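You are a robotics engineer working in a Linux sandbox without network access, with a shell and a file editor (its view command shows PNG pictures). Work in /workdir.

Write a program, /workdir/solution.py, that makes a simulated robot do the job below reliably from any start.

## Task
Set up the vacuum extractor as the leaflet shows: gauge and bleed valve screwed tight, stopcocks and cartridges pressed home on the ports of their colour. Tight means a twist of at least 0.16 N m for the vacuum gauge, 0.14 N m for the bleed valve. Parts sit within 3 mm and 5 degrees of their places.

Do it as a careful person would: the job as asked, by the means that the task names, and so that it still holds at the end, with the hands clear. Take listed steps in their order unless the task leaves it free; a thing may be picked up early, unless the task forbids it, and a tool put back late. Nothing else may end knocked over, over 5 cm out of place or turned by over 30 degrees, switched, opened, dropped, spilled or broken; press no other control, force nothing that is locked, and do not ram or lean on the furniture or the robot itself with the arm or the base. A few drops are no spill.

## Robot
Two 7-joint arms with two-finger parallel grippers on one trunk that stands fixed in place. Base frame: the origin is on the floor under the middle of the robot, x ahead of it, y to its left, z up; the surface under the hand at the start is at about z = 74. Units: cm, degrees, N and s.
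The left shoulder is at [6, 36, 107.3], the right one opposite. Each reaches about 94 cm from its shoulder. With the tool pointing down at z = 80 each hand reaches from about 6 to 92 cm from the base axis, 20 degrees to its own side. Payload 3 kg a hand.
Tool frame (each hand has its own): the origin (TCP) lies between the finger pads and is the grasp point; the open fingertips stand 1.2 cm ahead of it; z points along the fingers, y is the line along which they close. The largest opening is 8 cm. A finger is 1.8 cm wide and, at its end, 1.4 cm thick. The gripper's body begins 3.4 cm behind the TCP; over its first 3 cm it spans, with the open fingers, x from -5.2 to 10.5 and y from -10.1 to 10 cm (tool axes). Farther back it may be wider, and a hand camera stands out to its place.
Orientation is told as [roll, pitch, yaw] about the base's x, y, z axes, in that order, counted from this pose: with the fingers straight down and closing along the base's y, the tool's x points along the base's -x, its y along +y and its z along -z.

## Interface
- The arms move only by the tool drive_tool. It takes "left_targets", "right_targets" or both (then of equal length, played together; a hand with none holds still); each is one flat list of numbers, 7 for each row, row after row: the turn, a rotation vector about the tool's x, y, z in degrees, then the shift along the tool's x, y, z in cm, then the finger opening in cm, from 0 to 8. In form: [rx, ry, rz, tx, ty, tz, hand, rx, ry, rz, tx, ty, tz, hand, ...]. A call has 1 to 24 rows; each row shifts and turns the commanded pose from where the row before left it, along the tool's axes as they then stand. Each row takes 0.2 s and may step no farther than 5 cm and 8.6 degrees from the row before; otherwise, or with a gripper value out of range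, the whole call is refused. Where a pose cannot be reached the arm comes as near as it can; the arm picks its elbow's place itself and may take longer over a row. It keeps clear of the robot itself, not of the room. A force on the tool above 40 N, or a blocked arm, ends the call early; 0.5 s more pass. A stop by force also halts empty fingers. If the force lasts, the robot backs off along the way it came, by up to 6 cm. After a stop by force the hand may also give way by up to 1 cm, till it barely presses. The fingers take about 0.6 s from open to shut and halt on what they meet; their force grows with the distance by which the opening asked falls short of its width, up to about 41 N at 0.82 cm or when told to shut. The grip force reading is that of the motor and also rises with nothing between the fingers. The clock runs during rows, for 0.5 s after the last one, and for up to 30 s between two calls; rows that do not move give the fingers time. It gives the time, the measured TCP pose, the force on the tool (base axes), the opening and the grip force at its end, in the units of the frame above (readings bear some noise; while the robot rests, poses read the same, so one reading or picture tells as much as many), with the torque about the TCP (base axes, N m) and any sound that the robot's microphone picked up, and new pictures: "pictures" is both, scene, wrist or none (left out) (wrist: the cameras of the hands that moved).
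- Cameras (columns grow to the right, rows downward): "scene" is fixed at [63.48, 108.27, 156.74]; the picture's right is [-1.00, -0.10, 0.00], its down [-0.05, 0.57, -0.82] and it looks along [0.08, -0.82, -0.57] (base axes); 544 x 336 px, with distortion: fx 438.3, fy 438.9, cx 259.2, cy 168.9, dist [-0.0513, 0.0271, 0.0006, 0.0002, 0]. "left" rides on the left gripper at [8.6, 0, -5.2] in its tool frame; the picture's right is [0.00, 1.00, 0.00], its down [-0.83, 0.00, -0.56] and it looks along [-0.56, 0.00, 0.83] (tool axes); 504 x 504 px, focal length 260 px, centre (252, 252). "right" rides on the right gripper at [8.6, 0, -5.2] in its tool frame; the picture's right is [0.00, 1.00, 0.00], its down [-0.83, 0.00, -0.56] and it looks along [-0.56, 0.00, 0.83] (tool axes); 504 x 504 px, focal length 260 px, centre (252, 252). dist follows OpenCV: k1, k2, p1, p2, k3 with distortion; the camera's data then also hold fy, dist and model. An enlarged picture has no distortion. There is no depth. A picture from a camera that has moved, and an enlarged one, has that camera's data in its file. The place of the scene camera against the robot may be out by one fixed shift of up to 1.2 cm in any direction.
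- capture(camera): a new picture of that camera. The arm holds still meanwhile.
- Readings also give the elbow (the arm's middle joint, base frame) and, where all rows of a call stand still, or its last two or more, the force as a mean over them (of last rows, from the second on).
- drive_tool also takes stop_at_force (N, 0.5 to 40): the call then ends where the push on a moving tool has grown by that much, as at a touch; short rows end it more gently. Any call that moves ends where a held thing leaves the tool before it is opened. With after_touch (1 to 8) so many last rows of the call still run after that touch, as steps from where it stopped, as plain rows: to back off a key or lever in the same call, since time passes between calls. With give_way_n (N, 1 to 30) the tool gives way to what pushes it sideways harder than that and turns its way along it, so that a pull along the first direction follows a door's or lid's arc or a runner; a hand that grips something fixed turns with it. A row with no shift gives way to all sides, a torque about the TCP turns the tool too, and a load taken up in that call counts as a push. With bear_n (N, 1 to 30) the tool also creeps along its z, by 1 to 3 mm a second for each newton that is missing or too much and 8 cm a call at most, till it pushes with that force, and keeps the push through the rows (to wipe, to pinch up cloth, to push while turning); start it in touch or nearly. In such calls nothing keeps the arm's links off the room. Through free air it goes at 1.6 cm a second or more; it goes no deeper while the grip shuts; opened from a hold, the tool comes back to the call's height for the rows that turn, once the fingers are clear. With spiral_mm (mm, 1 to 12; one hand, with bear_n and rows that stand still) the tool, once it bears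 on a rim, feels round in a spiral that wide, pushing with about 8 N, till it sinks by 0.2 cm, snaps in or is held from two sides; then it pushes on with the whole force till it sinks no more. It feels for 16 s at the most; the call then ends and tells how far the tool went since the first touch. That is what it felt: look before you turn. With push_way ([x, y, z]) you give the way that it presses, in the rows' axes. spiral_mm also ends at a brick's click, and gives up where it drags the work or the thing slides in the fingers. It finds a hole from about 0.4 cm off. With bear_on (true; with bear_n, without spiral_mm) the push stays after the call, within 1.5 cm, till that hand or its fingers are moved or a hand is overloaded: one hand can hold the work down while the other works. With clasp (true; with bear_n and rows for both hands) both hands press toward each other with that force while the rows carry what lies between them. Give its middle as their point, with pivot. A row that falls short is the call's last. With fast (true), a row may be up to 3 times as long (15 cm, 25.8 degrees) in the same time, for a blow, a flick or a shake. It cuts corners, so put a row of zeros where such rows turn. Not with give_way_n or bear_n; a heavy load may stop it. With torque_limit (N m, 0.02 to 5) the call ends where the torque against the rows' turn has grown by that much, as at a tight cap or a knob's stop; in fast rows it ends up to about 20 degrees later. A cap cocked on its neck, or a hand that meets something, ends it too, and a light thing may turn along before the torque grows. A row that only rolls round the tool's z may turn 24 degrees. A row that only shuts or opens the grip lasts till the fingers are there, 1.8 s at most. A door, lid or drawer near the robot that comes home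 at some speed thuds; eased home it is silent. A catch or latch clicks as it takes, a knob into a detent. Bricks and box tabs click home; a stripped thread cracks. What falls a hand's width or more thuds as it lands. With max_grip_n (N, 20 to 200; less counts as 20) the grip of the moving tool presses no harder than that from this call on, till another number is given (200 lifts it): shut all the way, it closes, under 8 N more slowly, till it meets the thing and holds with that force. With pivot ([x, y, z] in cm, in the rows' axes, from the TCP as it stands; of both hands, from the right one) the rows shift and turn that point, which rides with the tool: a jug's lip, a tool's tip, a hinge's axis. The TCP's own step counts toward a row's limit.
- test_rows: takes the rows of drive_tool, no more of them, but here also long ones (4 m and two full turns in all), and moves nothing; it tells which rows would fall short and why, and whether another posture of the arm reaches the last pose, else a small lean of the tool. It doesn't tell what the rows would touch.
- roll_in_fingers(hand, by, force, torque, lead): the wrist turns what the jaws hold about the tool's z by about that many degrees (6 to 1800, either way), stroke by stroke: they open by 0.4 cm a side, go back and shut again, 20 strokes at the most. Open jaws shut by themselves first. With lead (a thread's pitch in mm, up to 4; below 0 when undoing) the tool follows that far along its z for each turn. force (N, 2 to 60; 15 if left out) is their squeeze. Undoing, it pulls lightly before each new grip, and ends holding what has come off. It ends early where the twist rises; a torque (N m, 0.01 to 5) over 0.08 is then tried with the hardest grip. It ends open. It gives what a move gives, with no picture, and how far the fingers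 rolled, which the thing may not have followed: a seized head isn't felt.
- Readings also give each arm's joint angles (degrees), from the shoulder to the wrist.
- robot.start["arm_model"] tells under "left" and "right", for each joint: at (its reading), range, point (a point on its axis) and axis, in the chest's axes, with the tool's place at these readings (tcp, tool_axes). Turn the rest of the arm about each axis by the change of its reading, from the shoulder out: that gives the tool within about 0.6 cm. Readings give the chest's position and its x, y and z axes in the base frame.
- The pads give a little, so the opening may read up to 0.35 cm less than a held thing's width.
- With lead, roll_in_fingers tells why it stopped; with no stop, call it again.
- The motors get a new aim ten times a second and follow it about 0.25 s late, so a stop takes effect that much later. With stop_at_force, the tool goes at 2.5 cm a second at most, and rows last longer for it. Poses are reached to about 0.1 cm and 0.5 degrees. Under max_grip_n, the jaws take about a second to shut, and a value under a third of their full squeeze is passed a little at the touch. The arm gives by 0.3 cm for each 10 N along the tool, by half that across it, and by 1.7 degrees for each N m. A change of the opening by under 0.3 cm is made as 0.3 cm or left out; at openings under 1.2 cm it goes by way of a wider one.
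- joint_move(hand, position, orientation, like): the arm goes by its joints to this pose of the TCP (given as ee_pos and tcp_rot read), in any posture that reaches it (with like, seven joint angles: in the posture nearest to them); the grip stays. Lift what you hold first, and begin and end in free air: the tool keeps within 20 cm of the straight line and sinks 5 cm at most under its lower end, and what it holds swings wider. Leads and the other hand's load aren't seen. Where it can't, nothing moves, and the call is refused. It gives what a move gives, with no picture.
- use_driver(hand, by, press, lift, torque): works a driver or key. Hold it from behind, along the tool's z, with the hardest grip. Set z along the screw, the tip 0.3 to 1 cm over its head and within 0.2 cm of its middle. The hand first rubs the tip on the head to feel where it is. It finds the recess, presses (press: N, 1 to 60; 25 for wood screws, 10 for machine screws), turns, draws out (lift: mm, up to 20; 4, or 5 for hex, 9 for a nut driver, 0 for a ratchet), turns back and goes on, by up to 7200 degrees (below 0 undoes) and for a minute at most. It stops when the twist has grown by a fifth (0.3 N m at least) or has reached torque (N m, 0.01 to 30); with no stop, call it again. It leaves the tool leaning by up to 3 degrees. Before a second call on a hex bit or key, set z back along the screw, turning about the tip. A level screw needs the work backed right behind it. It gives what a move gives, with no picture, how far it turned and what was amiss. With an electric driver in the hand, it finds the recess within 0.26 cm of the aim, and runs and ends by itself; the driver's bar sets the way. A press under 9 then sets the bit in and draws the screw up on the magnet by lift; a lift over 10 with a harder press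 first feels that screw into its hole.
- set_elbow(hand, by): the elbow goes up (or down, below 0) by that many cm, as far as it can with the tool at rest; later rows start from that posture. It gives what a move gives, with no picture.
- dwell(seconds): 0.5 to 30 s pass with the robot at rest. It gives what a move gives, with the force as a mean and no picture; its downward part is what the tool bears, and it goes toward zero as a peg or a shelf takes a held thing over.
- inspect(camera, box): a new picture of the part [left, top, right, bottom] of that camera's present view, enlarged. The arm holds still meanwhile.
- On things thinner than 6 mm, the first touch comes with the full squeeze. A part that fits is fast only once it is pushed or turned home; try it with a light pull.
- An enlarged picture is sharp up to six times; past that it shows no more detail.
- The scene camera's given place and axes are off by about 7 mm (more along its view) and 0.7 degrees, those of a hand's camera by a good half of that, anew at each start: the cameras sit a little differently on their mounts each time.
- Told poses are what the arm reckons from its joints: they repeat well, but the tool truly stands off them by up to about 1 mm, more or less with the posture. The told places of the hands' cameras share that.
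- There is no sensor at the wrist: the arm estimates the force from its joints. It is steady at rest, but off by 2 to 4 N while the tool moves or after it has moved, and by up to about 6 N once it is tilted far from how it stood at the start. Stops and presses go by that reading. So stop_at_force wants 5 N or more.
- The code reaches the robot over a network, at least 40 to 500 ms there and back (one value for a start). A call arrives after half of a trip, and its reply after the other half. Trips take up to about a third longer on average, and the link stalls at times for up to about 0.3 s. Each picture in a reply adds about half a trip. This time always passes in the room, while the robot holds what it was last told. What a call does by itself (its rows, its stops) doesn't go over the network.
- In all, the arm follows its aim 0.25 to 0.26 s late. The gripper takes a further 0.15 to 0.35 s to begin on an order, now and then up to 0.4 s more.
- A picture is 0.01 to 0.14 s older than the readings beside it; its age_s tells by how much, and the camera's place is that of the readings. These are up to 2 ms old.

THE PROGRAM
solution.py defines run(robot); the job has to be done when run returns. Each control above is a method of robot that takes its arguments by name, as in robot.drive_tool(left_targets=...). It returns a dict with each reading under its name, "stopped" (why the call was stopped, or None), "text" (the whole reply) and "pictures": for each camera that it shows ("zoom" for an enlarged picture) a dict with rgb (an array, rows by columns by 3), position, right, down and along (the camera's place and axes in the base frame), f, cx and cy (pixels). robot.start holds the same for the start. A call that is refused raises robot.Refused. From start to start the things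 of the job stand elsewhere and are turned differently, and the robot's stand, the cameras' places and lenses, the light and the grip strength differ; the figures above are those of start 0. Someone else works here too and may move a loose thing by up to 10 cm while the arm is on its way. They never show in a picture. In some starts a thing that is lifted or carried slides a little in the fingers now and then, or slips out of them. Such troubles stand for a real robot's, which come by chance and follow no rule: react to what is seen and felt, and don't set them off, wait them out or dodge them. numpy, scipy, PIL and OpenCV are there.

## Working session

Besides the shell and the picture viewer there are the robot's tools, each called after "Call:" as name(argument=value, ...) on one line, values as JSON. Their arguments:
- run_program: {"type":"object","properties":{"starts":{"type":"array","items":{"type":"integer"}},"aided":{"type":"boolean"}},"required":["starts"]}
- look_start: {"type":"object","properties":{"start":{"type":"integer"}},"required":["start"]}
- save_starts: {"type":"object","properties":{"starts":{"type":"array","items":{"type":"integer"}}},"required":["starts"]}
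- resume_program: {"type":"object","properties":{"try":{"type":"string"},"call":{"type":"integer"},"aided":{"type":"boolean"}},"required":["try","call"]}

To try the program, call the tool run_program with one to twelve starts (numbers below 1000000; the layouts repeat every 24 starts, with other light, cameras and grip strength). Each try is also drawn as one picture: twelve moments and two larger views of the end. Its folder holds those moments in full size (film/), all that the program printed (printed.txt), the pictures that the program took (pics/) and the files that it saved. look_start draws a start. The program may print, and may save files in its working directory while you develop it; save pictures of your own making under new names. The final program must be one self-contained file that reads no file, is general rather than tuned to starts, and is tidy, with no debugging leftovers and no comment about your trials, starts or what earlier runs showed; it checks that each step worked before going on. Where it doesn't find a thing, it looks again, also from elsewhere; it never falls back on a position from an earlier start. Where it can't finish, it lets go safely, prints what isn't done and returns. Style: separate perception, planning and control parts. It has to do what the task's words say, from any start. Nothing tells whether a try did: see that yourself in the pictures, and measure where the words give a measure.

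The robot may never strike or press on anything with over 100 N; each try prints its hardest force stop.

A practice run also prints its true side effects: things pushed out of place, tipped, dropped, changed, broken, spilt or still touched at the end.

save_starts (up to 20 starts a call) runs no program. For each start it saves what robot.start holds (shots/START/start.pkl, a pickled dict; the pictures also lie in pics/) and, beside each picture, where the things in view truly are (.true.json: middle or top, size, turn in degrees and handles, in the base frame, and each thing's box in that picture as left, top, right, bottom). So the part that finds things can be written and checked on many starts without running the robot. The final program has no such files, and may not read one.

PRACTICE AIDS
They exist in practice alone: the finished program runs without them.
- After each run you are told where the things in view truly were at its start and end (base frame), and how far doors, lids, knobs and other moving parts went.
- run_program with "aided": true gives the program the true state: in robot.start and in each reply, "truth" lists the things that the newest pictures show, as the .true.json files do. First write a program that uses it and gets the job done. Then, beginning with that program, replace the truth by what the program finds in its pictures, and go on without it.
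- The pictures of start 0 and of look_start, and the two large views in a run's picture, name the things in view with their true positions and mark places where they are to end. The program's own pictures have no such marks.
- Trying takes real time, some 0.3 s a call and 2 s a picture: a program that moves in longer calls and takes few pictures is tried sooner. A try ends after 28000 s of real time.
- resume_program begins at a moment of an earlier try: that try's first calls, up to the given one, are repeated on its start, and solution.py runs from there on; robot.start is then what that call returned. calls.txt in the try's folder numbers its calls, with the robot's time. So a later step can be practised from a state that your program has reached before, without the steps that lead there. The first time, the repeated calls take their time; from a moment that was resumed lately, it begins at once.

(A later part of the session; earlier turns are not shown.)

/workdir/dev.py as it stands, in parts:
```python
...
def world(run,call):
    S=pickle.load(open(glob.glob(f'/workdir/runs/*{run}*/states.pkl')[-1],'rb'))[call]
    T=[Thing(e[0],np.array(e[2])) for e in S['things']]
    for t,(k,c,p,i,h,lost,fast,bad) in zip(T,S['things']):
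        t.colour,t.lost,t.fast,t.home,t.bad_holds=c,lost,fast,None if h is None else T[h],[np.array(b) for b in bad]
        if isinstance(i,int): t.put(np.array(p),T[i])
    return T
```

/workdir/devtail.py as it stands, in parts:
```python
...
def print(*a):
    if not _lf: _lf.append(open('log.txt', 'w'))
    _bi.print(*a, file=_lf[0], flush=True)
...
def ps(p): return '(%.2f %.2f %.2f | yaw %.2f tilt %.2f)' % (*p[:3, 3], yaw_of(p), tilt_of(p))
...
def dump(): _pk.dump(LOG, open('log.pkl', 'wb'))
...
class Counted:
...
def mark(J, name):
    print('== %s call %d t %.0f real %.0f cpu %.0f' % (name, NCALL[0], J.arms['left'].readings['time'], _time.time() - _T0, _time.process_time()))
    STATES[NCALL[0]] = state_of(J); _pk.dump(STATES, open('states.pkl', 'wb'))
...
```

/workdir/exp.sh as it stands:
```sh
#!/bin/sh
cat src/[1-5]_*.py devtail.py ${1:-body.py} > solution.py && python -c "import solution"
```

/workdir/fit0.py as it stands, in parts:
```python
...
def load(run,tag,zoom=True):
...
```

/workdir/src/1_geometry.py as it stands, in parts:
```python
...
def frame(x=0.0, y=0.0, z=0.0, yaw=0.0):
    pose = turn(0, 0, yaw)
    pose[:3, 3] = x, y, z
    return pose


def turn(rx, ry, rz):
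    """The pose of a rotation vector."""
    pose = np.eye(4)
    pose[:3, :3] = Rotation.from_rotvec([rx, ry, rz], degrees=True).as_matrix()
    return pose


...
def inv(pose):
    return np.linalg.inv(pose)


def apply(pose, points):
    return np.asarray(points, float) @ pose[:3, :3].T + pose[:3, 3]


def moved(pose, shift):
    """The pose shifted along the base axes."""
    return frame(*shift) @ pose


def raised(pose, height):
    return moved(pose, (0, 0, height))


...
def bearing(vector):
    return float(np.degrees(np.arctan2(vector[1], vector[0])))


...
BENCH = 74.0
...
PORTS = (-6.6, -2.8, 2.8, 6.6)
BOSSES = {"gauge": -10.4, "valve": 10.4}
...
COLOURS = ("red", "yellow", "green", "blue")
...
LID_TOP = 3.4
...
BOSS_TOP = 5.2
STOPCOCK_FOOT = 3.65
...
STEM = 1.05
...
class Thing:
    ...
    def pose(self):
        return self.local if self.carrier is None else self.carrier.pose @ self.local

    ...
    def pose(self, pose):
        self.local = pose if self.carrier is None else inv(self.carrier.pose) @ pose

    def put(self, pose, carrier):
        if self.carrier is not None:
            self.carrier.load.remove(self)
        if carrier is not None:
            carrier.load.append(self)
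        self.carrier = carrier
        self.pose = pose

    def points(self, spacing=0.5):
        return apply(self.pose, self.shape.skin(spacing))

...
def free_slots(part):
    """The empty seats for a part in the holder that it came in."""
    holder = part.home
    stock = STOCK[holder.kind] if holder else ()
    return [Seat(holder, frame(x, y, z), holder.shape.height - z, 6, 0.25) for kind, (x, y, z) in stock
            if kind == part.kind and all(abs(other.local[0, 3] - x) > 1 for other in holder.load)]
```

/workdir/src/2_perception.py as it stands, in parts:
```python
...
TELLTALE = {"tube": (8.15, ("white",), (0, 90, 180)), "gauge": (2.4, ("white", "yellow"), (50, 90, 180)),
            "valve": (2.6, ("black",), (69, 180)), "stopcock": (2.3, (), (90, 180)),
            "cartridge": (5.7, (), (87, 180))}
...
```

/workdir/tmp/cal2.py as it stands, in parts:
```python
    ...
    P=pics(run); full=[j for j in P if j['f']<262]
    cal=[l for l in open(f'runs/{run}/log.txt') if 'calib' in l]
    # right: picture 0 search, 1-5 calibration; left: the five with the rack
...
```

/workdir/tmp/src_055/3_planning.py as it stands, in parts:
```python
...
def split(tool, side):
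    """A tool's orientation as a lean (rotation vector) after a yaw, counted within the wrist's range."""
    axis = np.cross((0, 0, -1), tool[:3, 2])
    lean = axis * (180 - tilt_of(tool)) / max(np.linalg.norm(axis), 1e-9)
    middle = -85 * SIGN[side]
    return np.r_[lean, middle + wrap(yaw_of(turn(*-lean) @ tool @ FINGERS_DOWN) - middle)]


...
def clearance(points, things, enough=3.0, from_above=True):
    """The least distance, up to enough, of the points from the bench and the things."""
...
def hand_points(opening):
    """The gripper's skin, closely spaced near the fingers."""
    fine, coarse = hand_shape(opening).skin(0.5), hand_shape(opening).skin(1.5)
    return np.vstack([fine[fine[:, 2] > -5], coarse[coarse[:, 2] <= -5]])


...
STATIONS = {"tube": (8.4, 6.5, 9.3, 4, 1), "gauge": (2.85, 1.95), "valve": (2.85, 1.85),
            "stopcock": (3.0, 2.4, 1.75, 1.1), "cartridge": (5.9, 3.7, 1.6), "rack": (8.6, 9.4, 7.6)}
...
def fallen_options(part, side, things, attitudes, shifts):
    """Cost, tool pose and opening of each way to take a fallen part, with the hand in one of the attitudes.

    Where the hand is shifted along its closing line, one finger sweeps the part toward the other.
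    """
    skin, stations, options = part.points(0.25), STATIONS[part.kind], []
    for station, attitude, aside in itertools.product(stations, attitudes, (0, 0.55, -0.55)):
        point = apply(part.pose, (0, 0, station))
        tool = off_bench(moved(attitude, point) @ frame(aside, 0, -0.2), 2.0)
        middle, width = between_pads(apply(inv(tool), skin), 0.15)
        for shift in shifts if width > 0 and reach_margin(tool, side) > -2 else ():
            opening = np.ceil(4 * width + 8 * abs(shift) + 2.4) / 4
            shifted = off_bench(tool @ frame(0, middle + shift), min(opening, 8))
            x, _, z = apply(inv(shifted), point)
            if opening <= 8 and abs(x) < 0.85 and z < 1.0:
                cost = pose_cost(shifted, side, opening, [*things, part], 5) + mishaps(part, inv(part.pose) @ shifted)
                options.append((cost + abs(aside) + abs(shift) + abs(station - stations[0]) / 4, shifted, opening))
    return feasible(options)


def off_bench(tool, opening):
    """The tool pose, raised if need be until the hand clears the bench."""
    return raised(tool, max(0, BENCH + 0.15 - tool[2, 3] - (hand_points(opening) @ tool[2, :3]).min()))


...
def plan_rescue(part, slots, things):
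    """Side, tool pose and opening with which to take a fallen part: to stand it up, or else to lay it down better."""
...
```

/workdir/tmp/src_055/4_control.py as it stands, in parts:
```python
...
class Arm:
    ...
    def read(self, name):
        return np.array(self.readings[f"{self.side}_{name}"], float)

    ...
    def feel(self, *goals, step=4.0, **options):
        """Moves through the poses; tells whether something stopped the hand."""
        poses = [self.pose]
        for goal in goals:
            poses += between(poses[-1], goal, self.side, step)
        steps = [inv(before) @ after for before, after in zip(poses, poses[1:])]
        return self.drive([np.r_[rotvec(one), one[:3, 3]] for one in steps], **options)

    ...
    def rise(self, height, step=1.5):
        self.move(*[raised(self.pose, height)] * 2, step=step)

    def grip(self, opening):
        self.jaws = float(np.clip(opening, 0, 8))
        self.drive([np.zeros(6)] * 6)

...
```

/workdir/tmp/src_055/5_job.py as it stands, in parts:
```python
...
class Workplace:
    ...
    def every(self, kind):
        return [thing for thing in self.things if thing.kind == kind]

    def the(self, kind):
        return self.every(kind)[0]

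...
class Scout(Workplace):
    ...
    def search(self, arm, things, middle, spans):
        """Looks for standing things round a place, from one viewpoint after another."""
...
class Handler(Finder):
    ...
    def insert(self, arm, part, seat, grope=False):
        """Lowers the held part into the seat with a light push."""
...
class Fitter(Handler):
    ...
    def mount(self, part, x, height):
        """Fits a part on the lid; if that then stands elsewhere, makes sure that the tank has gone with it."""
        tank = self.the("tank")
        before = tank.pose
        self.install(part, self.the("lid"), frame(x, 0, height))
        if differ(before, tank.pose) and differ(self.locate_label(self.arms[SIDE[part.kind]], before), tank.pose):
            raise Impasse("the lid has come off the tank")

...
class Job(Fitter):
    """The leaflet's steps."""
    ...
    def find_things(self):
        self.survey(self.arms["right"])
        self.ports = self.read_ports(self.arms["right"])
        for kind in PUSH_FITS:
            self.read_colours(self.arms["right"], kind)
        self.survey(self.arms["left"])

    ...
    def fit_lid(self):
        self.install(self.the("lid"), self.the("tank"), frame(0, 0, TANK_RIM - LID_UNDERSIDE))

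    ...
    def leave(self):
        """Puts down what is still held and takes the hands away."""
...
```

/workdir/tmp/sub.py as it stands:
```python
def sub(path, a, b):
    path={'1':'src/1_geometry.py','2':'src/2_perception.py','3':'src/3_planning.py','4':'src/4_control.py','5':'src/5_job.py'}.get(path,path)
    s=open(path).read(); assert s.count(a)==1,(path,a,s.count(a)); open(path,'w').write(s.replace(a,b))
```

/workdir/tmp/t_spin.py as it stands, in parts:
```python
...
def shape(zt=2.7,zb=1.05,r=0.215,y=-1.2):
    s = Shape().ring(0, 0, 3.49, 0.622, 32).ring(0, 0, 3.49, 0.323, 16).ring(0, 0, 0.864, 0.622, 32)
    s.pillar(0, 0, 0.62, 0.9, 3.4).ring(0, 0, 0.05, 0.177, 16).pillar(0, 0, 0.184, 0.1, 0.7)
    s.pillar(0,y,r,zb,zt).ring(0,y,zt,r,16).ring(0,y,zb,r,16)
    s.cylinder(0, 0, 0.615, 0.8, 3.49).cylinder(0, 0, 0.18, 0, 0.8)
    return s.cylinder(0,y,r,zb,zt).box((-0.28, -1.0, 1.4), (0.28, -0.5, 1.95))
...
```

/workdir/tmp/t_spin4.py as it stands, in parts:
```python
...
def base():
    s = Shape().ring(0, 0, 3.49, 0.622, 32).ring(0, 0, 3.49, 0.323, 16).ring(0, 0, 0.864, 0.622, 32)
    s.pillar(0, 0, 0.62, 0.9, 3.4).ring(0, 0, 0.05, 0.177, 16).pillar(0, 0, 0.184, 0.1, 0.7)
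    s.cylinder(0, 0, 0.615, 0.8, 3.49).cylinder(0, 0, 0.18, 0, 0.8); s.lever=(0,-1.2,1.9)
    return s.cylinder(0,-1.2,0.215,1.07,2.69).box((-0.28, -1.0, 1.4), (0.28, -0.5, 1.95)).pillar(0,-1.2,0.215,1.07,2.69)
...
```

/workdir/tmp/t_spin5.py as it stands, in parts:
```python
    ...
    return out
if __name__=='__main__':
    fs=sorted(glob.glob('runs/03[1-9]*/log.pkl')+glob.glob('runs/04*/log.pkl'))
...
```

View /workdir/tmp/m217.png

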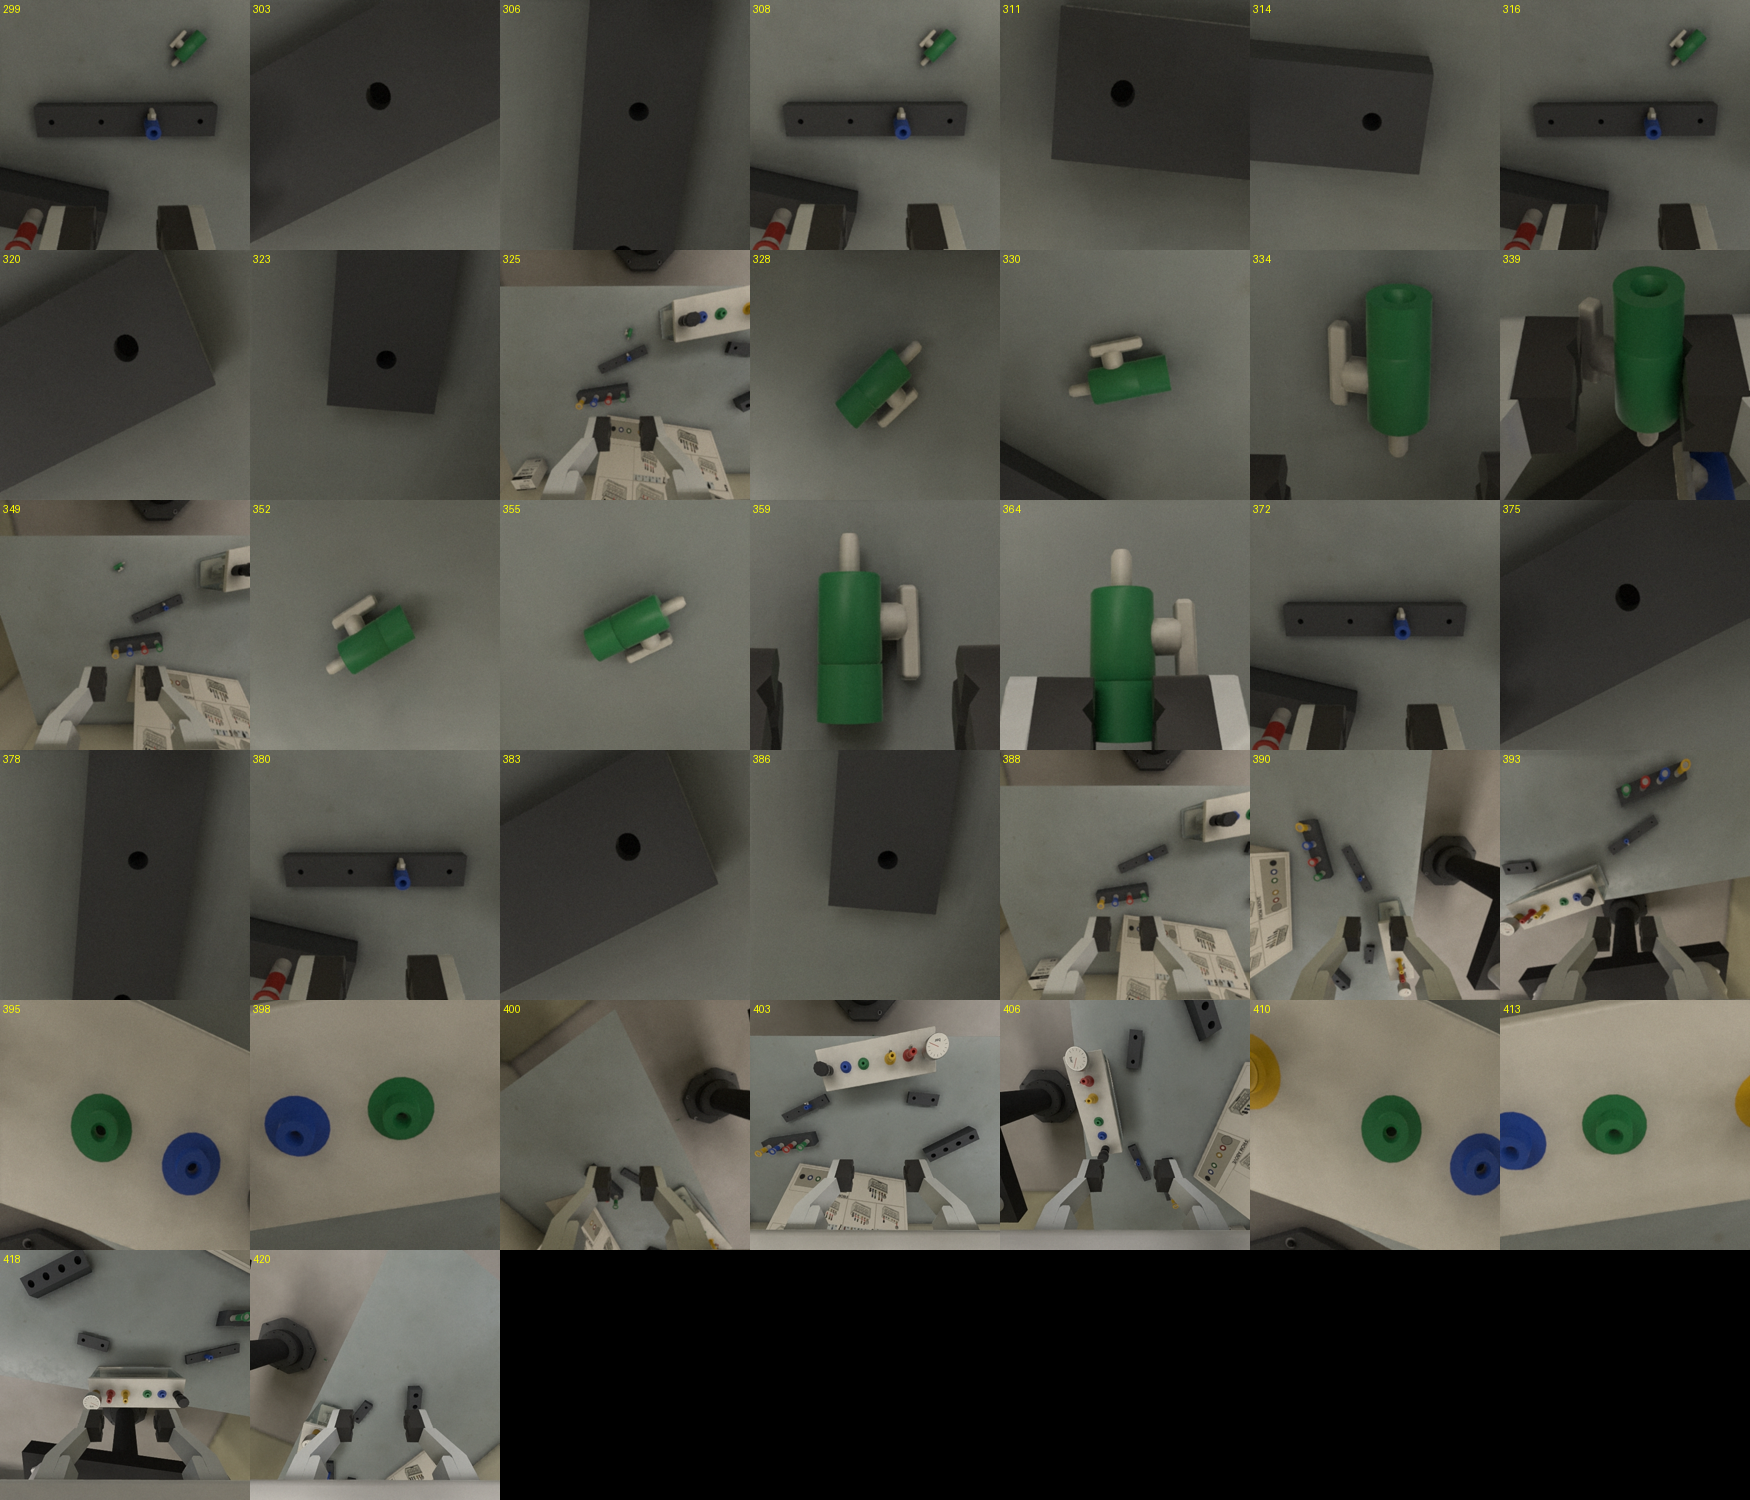

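View /workdir/tmp/m.png

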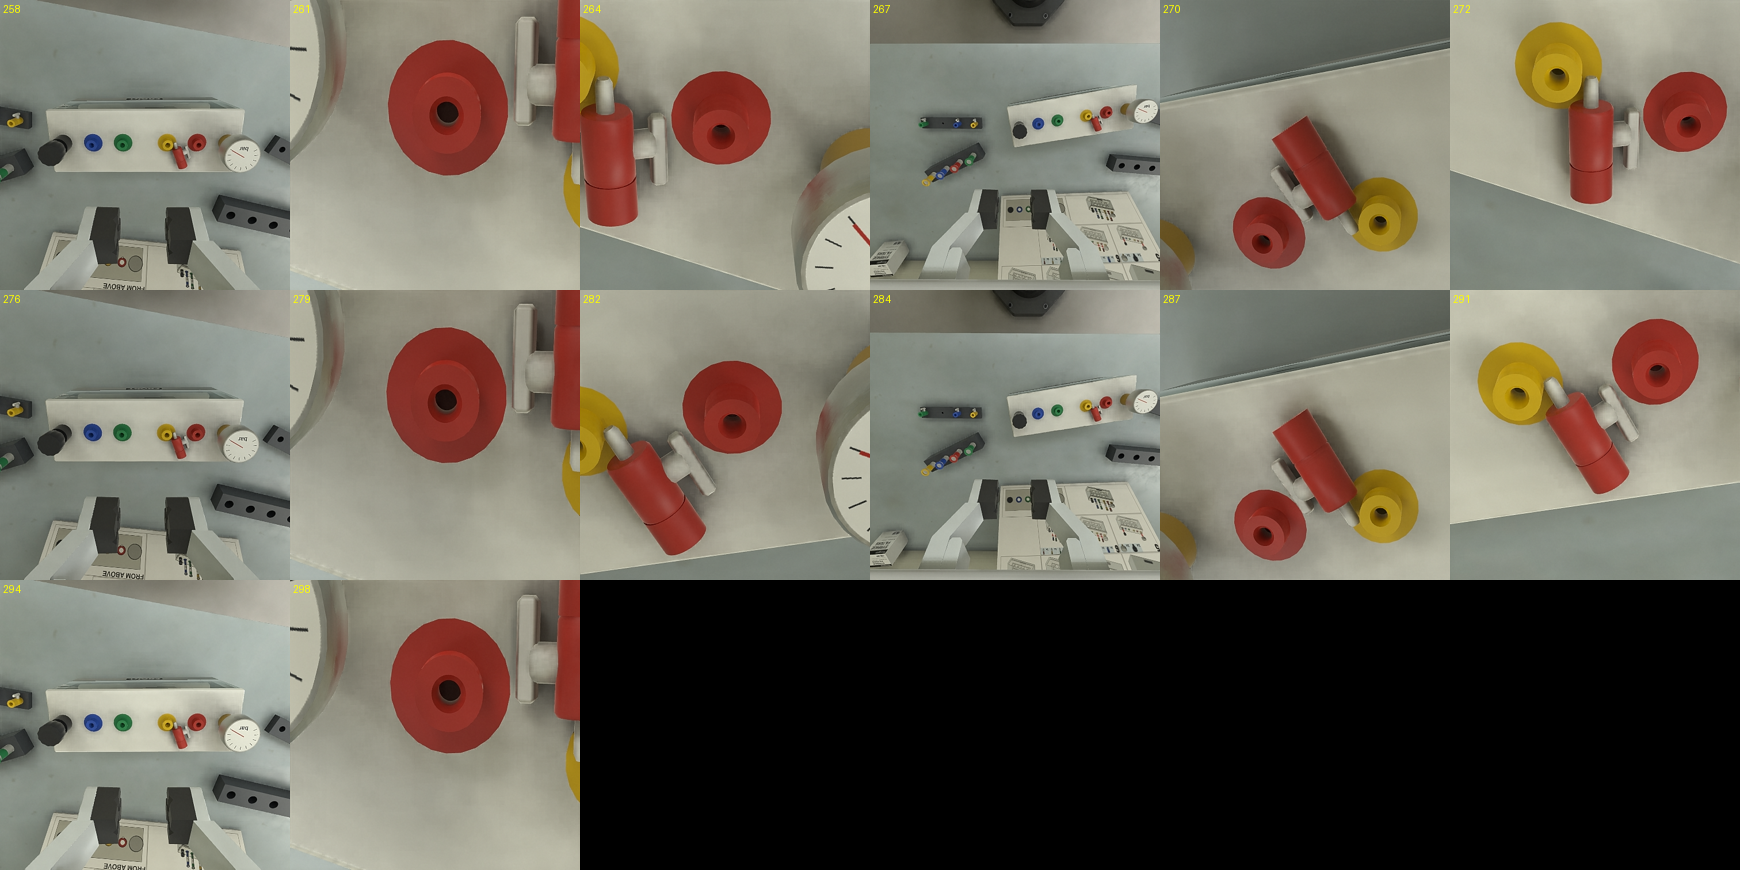

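```bash
cd /workdir && for d in runs/03[1289]_* runs/037_* runs/043_* runs/045_* runs/055_* runs/056_*; do cat $d/printed.txt $d/log.txt 2>/dev/null | grep -h "slipped in" | sed -E 's/(red|green|blue|yellow) //' ; done | sort | uniq -c; ls -d runs/03[1289]_* runs/037_* runs/043_* runs/045_* runs/055_* runs/056_* | wc -l
grep -h "measure_held" runs/03[12789]_*/log.txt runs/043_*/log.txt | python -c "
import sys,re
for l in sys.stdin:
    m=re.search(r'measure_held (.*?) (\d\.\d\d) .*change \[(.*?)\] rot \[(.*?)\]',l)
    c=[float(x) for x in m[3].split()]; r=[float(x) for x in m[4].split()]
    if abs(c[2])>0.2 and float(m[2])>0.45: print(m[1],m[2],c,r)
" | sort | cut -c1-110 | head -70; grep -n "OPENING =\|WIDTH =\|ENTRY =" -A3 src/1_geometry.py; sed -n '/^def hand_shape/,/^SHAPES/p' src/1_geometry.py
```

```text
      7 the gauge slipped in the fingers
     10 the lid slipped in the fingers
      7 the rack slipped in the fingers
     11 the stopcock slipped in the fingers
      4 the tank slipped in the fingers
      5 the valve slipped in the fingers
106
blue cartridge 0.70 [0.75, 0.03, 0.84] [-0.2, 6.89, -0.03]
blue cartridge 0.81 [1.09, -0.15, 0.82] [0.58, 9.57, 0.05]
blue cartridge 0.85 [-0.09, 0.01, 0.73] [0.53, -0.46, 0.01]
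blue stopcock 0.50 [-0.21, 0.04, 0.28] [144.09, -1.21, 3.73]
blue stopcock 0.53 [-0.06, 0.04, -0.3] [-7.44, 6.71, -1.36]
blue stopcock 0.58 [-0.01, -0.0, -0.25] [-4.42, 3.27, -0.98]
blue stopcock 0.63 [0.24, -0.04, -0.39] [14.28, 1.76, 20.98]
green stopcock 0.73 [0.03, -0.01, 0.22] [-0.17, -0.47, -0.36]
lid 0.75 [-0.01, -0.05, 0.26] [-0.21, -0.09, 0.05]
lid 0.75 [0.04, 0.0, 0.75] [-0.0, 0.38, 1.16]
lid 0.75 [0.49, 0.07, 0.44] [-0.47, 6.76, -2.69]
lid 0.77 [-0.03, 0.03, 0.44] [-0.06, -0.22, 0.08]
lid 0.80 [0.0, 0.02, 0.51] [0.03, -0.41, -0.54]
rack 0.80 [-0.03, 0.21, 0.38] [-0.35, 0.08, 1.18]
rack 0.85 [-0.01, -0.02, 0.25] [0.05, -0.13, -0.32]
rack 0.85 [0.05, 0.07, 0.53] [-0.06, 0.13, 0.88]
red cartridge 0.70 [-0.05, -0.12, 0.74] [0.47, 1.12, 0.18]
red cartridge 0.82 [0.03, 0.06, 0.78] [-0.19, 0.9, -0.07]
red stopcock 0.67 [1.04, -0.98, 0.27] [18.02, -2.79, -18.69]
red stopcock 0.70 [-0.02, -0.04, 0.48] [0.25, 0.32, 0.89]
red stopcock 0.82 [0.04, -0.02, 0.34] [-0.29, -0.14, 0.75]
tube 0.74 [0.06, -0.11, 0.25] [0.17, 0.76, 0.06]
valve 0.58 [0.25, 1.9, 0.34] [-0.37, 3.35, -31.05]
288:WIDTH = {"tank": 0.6, "rack": 1.4, "lid": 6.9, "tube": 1.6, "gauge": 4.0, "valve": 2.6, "stopcock": 1.2,
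289-         "cartridge": 1.55}
290:OPENING = {"tank": 2.4, "rack": 2.5, "lid": 7.9, "tube": 2.5, "gauge": 5.0, "valve": 3.6, "stopcock": 2.1,
291-           "cartridge": 3.0}
292-
293-
--
473:ENTRY = {"rack": (TANK_RIM - TANK_FLOOR, 8, 0.25), "tube": (RACK_SHELF - RACK_BASE, 6, 0.3),
474-         "lid": (LID_UNDERSIDE, 10, 0.25), "gauge": (STEM, 6, 0.8), "valve": (STEM, 6, 0.7),
475-         "stopcock": (0.75, 8, 0.45), "cartridge": (0.9, 12, 0.72)}
476-
def hand_shape(opening):
    """The gripper in its tool frame."""
    shape = Shape().box((-1.9, -10, -6), (1.9, 10, -3.45)).box((-2.6, -10.2, -12), (2.6, 10.2, -6))
    shape.box((-5.2, -1.7, -8.5), (-2.5, 1.7, -4.5)).cylinder(0, 0, 4.6, -24, -11, False)
    shape.box((6.9, -1.5, -6.4), (10.5, 1.5, -4.2), False).box((2.6, -1.5, -8.5), (11.2, 1.5, -6.4), False)
    for side in (-1, 1):
        for half_x, inner, outer, z0, z1 in ((0.9, 0, 1.42, -0.6, 1.17), (0.95, 0.85, 1.75, -1.1, -0.6),
                                             (1.0, 1.1, 2.15, -1.7, -1.1), (1.05, 1.05, 2.55, -3.45, -1.7)):
            shape.box((-half_x, side * (opening / 2 + inner), z0), (half_x, side * (opening / 2 + outer), z1))
    return shape


SHAPES = {"tank": tank_shape(), "rack": rack_shape(), "lid": lid_shape(), "tube": tube_shape(),
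```

```bash
cd /workdir && sed -n '/^def lid_shape/,/^def stopcock_shape/p' src/1_geometry.py; sed -n '/^class Thing/,/^ENTRY/p' src/1_geometry.py; ls -d runs/*/states.pkl | awk -F'start' '{split($2,a,"/"); if (a[1]%24==4 || a[1]%24==1) print}' ; grep -h "^==" runs/039_start172/log.txt | cut -c1-60; grep -l "settle.*True (.* 8[6-9]\.[0-9]* |" runs/*/log.txt; sed -n '150,200p' devtail.py; cat tmp/b_slip.py | cut -c1-200 | tail -20
```

```text
def lid_shape():
    shape = Shape().rectangle(12.18, 4.195, 3.27).rectangle(12.18, 4.195, 2.55)
    shape.box((-12.18, -4.195, 2.55), (12.18, 4.195, 3.27))
    for x in PORTS:
        shape.ring(x, 0, 3.43, 1.187, 40).ring(x, 0, SOCKET_TOP, 0.652)
        shape.cylinder(x, 0, 0.65, LID_TOP, SOCKET_TOP)
    for x in BOSSES.values():
        shape.ring(x, 0, BOSS_TOP, 1.095, 32).ring(x, 0, BOSS_TOP, 0.62).ring(x, 0, LID_TOP, 1.1, 32)
        shape.pillar(x, 0, 1.095, LID_TOP, BOSS_TOP).cylinder(x, 0, 1.095, LID_TOP - 0.1, BOSS_TOP)
    for x, y in itertools.product((-11.1, 11.1), (-3.15, 3.15)):
        shape.cylinder(x, y, 0.4, 0, LID_UNDERSIDE)
    return shape


def tube_shape():
    shape = Shape().ring(0, 0, 7.34, 0.82, 32).ring(0, 0, 8.94, 0.82, 32).ring(0, 0, 9.66, 0.8)
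    shape.pillar(0, 0, 0.82, 7.34, 8.94).pillar(0, 0, 0.8, 0.8, 7.3).dome(0, 0, 0.47, 0.8, -1)
    return shape.cylinder(0, 0, 0.82, 7.34, 8.94).cylinder(0, 0, 0.8, 0, 9.7, False)


def gauge_shape():
    shape = Shape().ring(0, 0, 3.9, 1.8, 64).ring(0, 0, 3.87, 1.89, 40).pillar(0, 0, 1.99, 2.24, 3.65)
    shape.ring(0, 0, 2.06, 1.95, 40).ring(0, 0, 1.88, 1.78, 40).ring(0, 0, 1.07, 0.68)
    shape.pillar(0, 0, 0.49, 0.2, STEM).ring(0, 0, 0.09, 0.49).ring(0, 0, 0, 0.39, 16)
    shape.cylinder(0, 0, 1.96, 1.95, 3.75).cylinder(0, 0, 1.8, 1.88, 3.88)
    return shape.cylinder(0, 0, 0.7, STEM, 1.88).cylinder(0, 0, 0.48, 0, STEM)


def valve_shape():
    shape = Shape().ring(0, 0, 3.67, 1.22, 48).pillar(0, 0, 1.283, 2.15, 3.55).ring(0, 0, 2.13, 1.274, 32)
    shape.pillar(0, 0, 0.496, 0.2, STEM).ring(0, 0, 0.1, 0.5).ring(0, 0, 1.14, 0.8).pillar(0, 0, 0.79, 1.2, 2.0)
    return shape.cylinder(0, 0, 1.25, 2.05, 3.66).cylinder(0, 0, 0.8, STEM, 2.05).cylinder(0, 0, 0.49, 0, STEM)


def stopcock_shape():
class Thing:
    """A thing with its place; it rides with its carrier (a thing or an arm), if it has one."""

    def __init__(self, kind, pose, carrier=None):
        self.kind, self.shape, self.colour = kind, SHAPES[kind], None
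        self.carrier, self.local, self.load = None, pose, []
        # The carrier it came on, the grips that failed on it, and whether it is missing, or snapped or screwed fast.
        self.home, self.bad_holds, self.lost, self.fast = carrier, [], False, False
        self.put(pose, carrier)

    def __str__(self):
        return f"{self.colour} {self.kind}" if self.colour else self.kind

    @property
    def pose(self):
        return self.local if self.carrier is None else self.carrier.pose @ self.local

    @pose.setter
    def pose(self, pose):
        self.local = pose if self.carrier is None else inv(self.carrier.pose) @ pose

    def put(self, pose, carrier):
        if self.carrier is not None:
            self.carrier.load.remove(self)
        if carrier is not None:
            carrier.load.append(self)
        self.carrier = carrier
        self.pose = pose

    def points(self, spacing=0.5):
        return apply(self.pose, self.shape.skin(spacing))

    @property
    def root(self):
        """The thing that stands on the bench and bears this one."""
        return self.carrier.root if isinstance(self.carrier, Thing) else self

    @property
    def family(self):
        """The thing and all that rides with it."""
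        return [self] + [thing for part in self.load for thing in part.family]

    @property
    def whole(self):
        """The shape with all that rides with it."""
        return self.shape.joined([(part.whole, part.local[:3, 3]) for part in self.load])


class Seat(namedtuple("Seat", "base spot depth push play")):
    """A place for a part's foot, at a spot in the frame of a base.

    The part goes down by the depth from the seat's mouth, under the push; no more than the play may then be left.
    """

    @property
    def pose(self):
        return self.base.pose @ self.spot


# The depth, push and play of each part's seat in the extractor.
ENTRY = {"rack": (TANK_RIM - TANK_FLOOR, 8, 0.25), "tube": (RACK_SHELF - RACK_BASE, 6, 0.3),
runs/028_start100/states.pkl
runs/031_start121/states.pkl
runs/031_start124/states.pkl
runs/035_start4/states.pkl
runs/036_start1/states.pkl
runs/036_start4/states.pkl
runs/037_start145/states.pkl
runs/037_start148/states.pkl
runs/039_start169/states.pkl
runs/039_start172/states.pkl
runs/052_start193/states.pkl
== rack call 38 t 95 real 175 cpu 28
== tank call 38 t 95 real 175 cpu 28
== tube call 71 t 168 real 275 cpu 34
== tube call 88 t 198 real 322 cpu 39
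== tube call 105 t 228 real 374 cpu 43
== tube call 123 t 258 real 425 cpu 47
== lid call 140 t 287 real 471 cpu 51
== tank call 140 t 287 real 471 cpu 51
== gauge call 160 t 332 real 542 cpu 57
== valve call 179 t 468 real 739 cpu 60
== red stopcock call 196 t 571 real 885 cpu 67
== yellow stopcock call 217 t 612 real 944 cpu 74
== green stopcock call 236 t 651 real 1011 cpu 85
== blue stopcock call 255 t 685 real 1070 cpu 91
== red cartridge call 274 t 717 real 1128 cpu 97
== yellow cartridge call 292 t 748 real 1178 cpu 102
== green cartridge call 310 t 782 real 1236 cpu 108
== blue cartridge call 328 t 811 real 1295 cpu 112
== end call 347 t 847 real 1355 cpu 117
runs/028_start105/log.txt
        if k >= len(rows): SLIPS[part] -= len(rows)
        else:
            del SLIPS[part]
            rows = [*rows, *[np.zeros(6)] * 3][:k + 3][-24:]; k = len(rows) - 3
            self.call('drive_tool', **{self.side + '_targets': [float(v) for i, r in enumerate(rows) for v in (*r, 0 if i < k else min(8, self.width + 1))]})
            print('!! FORCED SLIP', part, ps(part.pose))
            rows = [np.zeros(6)] * 6
    return _drive(self, rows, **o)
Arm.drive = _dr
        if 'r' in mode or 't' in mode:
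            if attempt(rack, tank, frame(0, 0, TANK_FLOOR), 'r' in mode) and 't' in mode:
                for tube, x in list(zip(J.every('tube'), sorted(PORTS, key=abs)))[:3]: attempt(tube, rack, frame(x, 0, RACK_BASE), True)
        if set(mode) & set('lgsc'):
            J.draw_tank()
            if attempt(lid, tank, frame(0, 0, TANK_RIM - LID_UNDERSIDE), 'l' in mode):
                if 'g' in mode:
                    for kind, x in BOSSES.items(): attempt(J.the(kind), lid, frame(x, 0, BOSS_TOP - STEM), True)
                if 's' in mode or 'c' in mode:
                    J.read_colours(J.arms['right'], 'stopcock'); ok = []
                    for part in sorted(J.every('stopcock'), key=lambda part: J.ports[part.colour])[:2]:
                        if attempt(part, lid, frame(J.ports[part.colour], 0, STOPCOCK_FOOT), 's' in mode): ok.append(part.colour)
                    if 'c' in mode:
                        J.read_colours(J.arms['right'], 'cartridge')
                        for part in J.every('cartridge'):
                            if part.colour in ok: attempt(part, lid, frame(J.ports[part.colour], 0, CARTRIDGE_FOOT), True)
        J.leave(); print('DONE')
    except Exception:
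        print(_tb.format_exc()[-900:])
    mark(J, 'end'); dump()
```

```bash
cd /workdir && grep -n "LID_TOP\b.*=\|SOCKET_TOP.*=" src/1_geometry.py | head -3; python - <<'E'
exec(open('tmp/sub.py').read())
sub('3','''    skin, stations, options = part.points(0.25), STATIONS[part.kind], []
''','''    skin, stations, options = part.points(0.25), STATIONS[part.kind], []
    ground = ground_under(skin)
''')
sub('3','tool = off_bench(moved(attitude, point) @ frame(aside, 0, -0.2), 2.0)','tool = off_ground(moved(attitude, point) @ frame(aside, 0, -0.2), 2.0, ground)')
sub('3','shifted = off_bench(tool @ frame(0, middle + shift), min(opening, 8))','shifted = off_ground(tool @ frame(0, middle + shift), min(opening, 8), ground)')
sub('3','''def off_bench(tool, opening):
    """The tool pose, raised if need be until the hand clears the bench."""
    return raised(tool, max(0, BENCH + 0.15 - tool[2, 3] - (hand_points(opening) @ tool[2, :3]).min()))
''','''def ground_under(points):
    """The height of the bench, or of the thing on top of which the points lie."""
    lowest = points[:, 2].min()
    return lowest if lowest > BENCH + 1 else BENCH


def off_ground(tool, opening, ground):
    """The tool pose, raised if need be until the hand clears the ground."""
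    return raised(tool, max(0, ground + 0.15 - tool[2, 3] - (hand_points(opening) @ tool[2, :3]).min()))
''')
E
cat > tmp/t_lid.py <<'E'
import sys; sys.path.insert(0,'/workdir')
from dev import *
import re
from multiprocessing import Pool
def cases():
    rng=np.random.default_rng(1); out=[]
    for run in ('039_start172','039_start169','043_start177','043_start180','043_start183','043_start186'):
        for l in open(f'runs/{run}/log.txt'):
            m=re.match(r'== (.*) call (\d+)',l)
            if m and m[1].split()[-1] in KINDS and rng.random()<P_: out.append((run,int(m[2]),m[1],rng.integers(1e6)))
    return out
def rest(part,lid,others,rng,x0):
    for _ in range(3000):
        tilt=rng.choice(TELLTALE[part.kind][2][:1]) 
        spin=rng.choice([90+5,270-5]) if part.kind=='stopcock' else 0
        R=turn(0,0,rng.uniform(0,360))@turn(tilt,0,0)@turn(0,0,spin)@frame(z=-TELLTALE[part.kind][0]*0.85)
        P=lid.pose@frame(np.clip(x0+rng.normal(0,3),-11.5,11.5),rng.uniform(-3.6,3.6),0)@R
        skin=apply(P,part.shape.skin(0.25)); P=raised(P,lid.pose[2,3]+LID_TOP-skin[:,2].min()); skin=apply(P,part.shape.skin(0.25))
        if clearance(skin,others,from_above=False)>0.0: return P
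def one(c):
    run,call,name,seed=c; T=world(run,call); rng=np.random.default_rng(seed)
    part=[t for t in T if str(t)==name][0]; lid=[t for t in T if t.kind=='lid'][0]
    if lid.carrier is None: return
    part.put(part.pose,None); others=[t for t in T if t is not part]
    x0=BOSSES.get(part.kind) or dict(zip(COLOURS,PORTS))[part.colour]
    part.pose=rest(part,lid,others,rng,x0); t=time.time(); L=inv(lid.pose)@part.pose
    try:
        side,tool,o=plan_rescue(part,free_slots(part),others); r=f'{side} lean {np.linalg.norm(split(tool,side)[:3]):.0f} o {o} axis {(inv(tool)@part.pose)[:3,2].round(1)}'
    except Trouble: r='NONE'
    return f"{run[-3:]} {name:16s} mid {apply(L,(0,0,2))[:2].round(1)} dir {bearing(L[:,2]):.0f}: {r} {time.time()-t:.0f}s"
KINDS=sys.argv[1].split(','); P_=float(sys.argv[2])
if __name__=='__main__':
    with Pool(2) as pool:
        for r in pool.imap(one,cases()): print(r,flush=True)
E
timeout 500 python tmp/t_lid.py stopcock,gauge,valve 1
```

```text
281:LID_TOP = 3.4
282:SOCKET_TOP = 4.4
172 gauge            mid [-11.5  -3.2] dir -163: left lean 40 o 4.75 axis [ 1. -0.  0.] 0s
172 valve            mid [11.6  3.1] dir -105: left lean 52 o 3.25 axis [-0.3  0.  -1. ] 1s
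172 red stopcock     mid [-7.8 -3. ] dir -126: right lean 15 o 3.25 axis [ 0.9  0.5 -0.2] 5s
172 yellow stopcock  mid [-0.  -2.6] dir 51: right lean 15 o 2.75 axis [-1.  -0.  -0.3] 0s
172 green stopcock   mid [ 4.4 -1.9] dir 174: right lean 0 o 2.75 axis [-1. -0.  0.] 0s
172 blue stopcock    mid [5.4 3.3] dir -5: right lean 0 o 2.75 axis [1. 0. 0.] 0s
169 gauge            mid [-11.5   2.9] dir 151: left lean 52 o 4.75 axis [ 0. -0. -1.] 1s
169 valve            mid [11.3  2.5] dir 16: left lean 0 o 3.25 axis [-0.9  0.  -0.4] 0s
169 red stopcock     mid [-6.7 -2.7] dir 6: right lean 0 o 3.25 axis [ 0.9 -0.4  0. ] 5s
169 yellow stopcock  mid [ 1.3 -2.2] dir 176: right lean 0 o 2.75 axis [-1. -0. -0.] 0s
169 green stopcock   mid [1.3 2.4] dir 141: right lean 27 o 2.75 axis [-0.9 -0.   0.5] 0s
169 blue stopcock    mid [9.7 3. ] dir 32: right lean 0 o 2.75 axis [ 1.  0. -0.] 0s
177 gauge            mid [-4.2  3.3] dir -84: left lean 52 o 4.75 axis [ 0. -0. -1.] 1s
177 valve            mid [11.6 -3.4] dir 126: left lean 40 o 3.25 axis [-0.5  0.  -0.9] 1s
177 red stopcock     mid [-6.   1.2] dir -8: right lean 0 o 2.75 axis [ 1. -0.  0.] 0s
177 yellow stopcock  mid [-1.2 -0.7] dir 84: right lean 52 o 2.75 axis [0.6 0.  0.8] 0s
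177 green stopcock   mid [ 2.4 -3.2] dir 96: right lean 15 o 2.75 axis [-1.  -0.   0.3] 1s
177 blue stopcock    mid [ 8.5 -2.8] dir 12: right lean 0 o 3.75 axis [-0.7 -0.7  0. ] 4s
multiprocessing.pool.RemoteTraceback: 
"""
Traceback (most recent call last):
  File "/workdir/tmp/t_lid.py", line 22, in one
    part=[t for t in T if str(t)==name][0]; lid=[t for t in T if t.kind=='lid'][0]
         ~~~~~~~~~~~~~~~~~~~~~~~~~~~~~~^^^
IndexError: list index out of range
"""

The above exception was the direct cause of the following exception:

Traceback (most recent call last):
  File "/workdir/tmp/t_lid.py", line 34, in <module>
    for r in pool.imap(one,cases()): print(r,flush=True)
             ~~~~~~~~~^^^^^^^^^^^^^
IndexError: list index out of range
```

```bash
cd /workdir && head -24 tmp/b_slip.py | cut -c1-260; cat rep.sh rep2.sh
```

```text
def run(robot):
    J = Job(Counted(robot)); rng = np.random.default_rng(int(abs(robot.start['left_ee_pos'][0]) * 1000) + SEED)
    mode = MODES[int(rng.integers(len(MODES)))]; print('MODE', mode)
    def attempt(part, base, spot, slip):
        if slip: SLIPS[part] = int(rng.integers(1, 18))
        try: J.install(part, base, spot); print('RESULT ok', part, 'slip' if slip else ''); return True
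        except Exception:
            print('RESULT FAIL', part, _tb.format_exc()[-600:]); SLIPS.pop(part, None)
            J.leave(); part.lost = True
            if part.carrier is not None: part.put(part.pose, None)
    try:
        J.find_things(); J.draw_tank(); tank, rack, lid = map(J.the, ('tank', 'rack', 'lid'))
        if 'r' in mode or 't' in mode:
            if attempt(rack, tank, frame(0, 0, TANK_FLOOR), 'r' in mode) and 't' in mode:
                for tube, x in list(zip(J.every('tube'), sorted(PORTS, key=abs)))[:3]: attempt(tube, rack, frame(x, 0, RACK_BASE), True)
        if set(mode) & set('lgsc'):
            J.draw_tank()
            if attempt(lid, tank, frame(0, 0, TANK_RIM - LID_UNDERSIDE), 'l' in mode):
                if 'g' in mode:
                    for kind, x in BOSSES.items(): attempt(J.the(kind), lid, frame(x, 0, BOSS_TOP - STEM), True)
                if 's' in mode or 'c' in mode:
                    J.read_colours(J.arms['right'], 'stopcock'); ok = []
                    for part in sorted(J.every('stopcock'), key=lambda part: J.ports[part.colour])[:2]:
#!/bin/sh
# non-routine lines of each log
for d in runs/$1*; do echo "#### $d"; grep -vE '^  \[[0-9]+\] (locate|measure|search)|^    (drive|roll_|grasp|inserted)|^  calib|^== [^f]' $d/log.txt | cut -c1-${2:-210} | head -${3:-14}; done
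#!/bin/sh
# rep2.sh RUN FROM-PATTERN LINES : condensed recovery log
awk "/$2/,0" runs/*$1/log.txt | grep -vE "locate|lost at|search [0-9]|perched .* 0\.[012]|^  File|telltales" | sed -E 's/np.float64//g; s/ \(the readings.*//; s/ \((left|right) hand\)//; s/ real [0-9]+ cpu [0-9]+//; s/ change .*rot/ rot/' | cut -c1-${4:-175} | head -${3:-50}
```

```bash
cd /workdir && cat > tmp/b_lid.py <<'E'

DROPS = {}
_ms = Job.measure_seat
def _ms2(self, arm, seat):
    part = arm.load[0]
    if part in DROPS and seat.base.kind == 'lid':
        dx, dy = DROPS.pop(part)
        arm.feel(*[moved(arm.pose, seat.base.pose[:3, :3] @ (dx, dy, -1.2))] * 2, step=0.5, stop_at_force=6)
        arm.call('drive_tool', **{arm.side + '_targets': [0.0] * 6 + [arm.width + 1] + [0.0] * 6 + [arm.width + 1] + [0.0] * 6 + [arm.width + 1]})
        print('!! FORCED DROP', part, ps(part.pose))
        arm.rise(3); arm.grip(0)
    return _ms(self, arm, seat)
Job.measure_seat = _ms2

def run(robot):
    J = Job(Counted(robot)); rng = np.random.default_rng(int(abs(robot.start['left_ee_pos'][0]) * 1000) + 5)
    mode = ('gs', 'vs', 'ss')[int(rng.integers(3))]; print('MODE', mode)
    def attempt(part, x, z, drop):
        if drop: DROPS[part] = (-np.sign(x) * rng.uniform(0, 2), rng.choice([-1, 1]) * rng.uniform(0.8, 1.8))
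        try: J.mount(part, x, z); print('RESULT ok', part, 'drop' if drop else ''); return True
        except Exception:
            print('RESULT FAIL', part, _tb.format_exc()[-600:]); raise
    try:
        J.find_things(); J.fit_lid()
        for kind, x in BOSSES.items(): attempt(J.the(kind), x, BOSS_TOP - STEM, kind[0] in mode)
        cocks = sorted(J.every('stopcock'), key=lambda part: J.ports[part.colour])
        chosen = rng.choice(4, mode.count('s'), replace=False)
        for i, part in enumerate(cocks[:max(chosen) + 1]): attempt(part, J.ports[part.colour], STOPCOCK_FOOT, i in chosen)
        print('DONE')
    except Exception:
        print(_tb.format_exc()[-300:])
    J.leave(); mark(J, 'end'); dump()
E
./exp.sh tmp/b_lid.py
```

```text
(no output)
```

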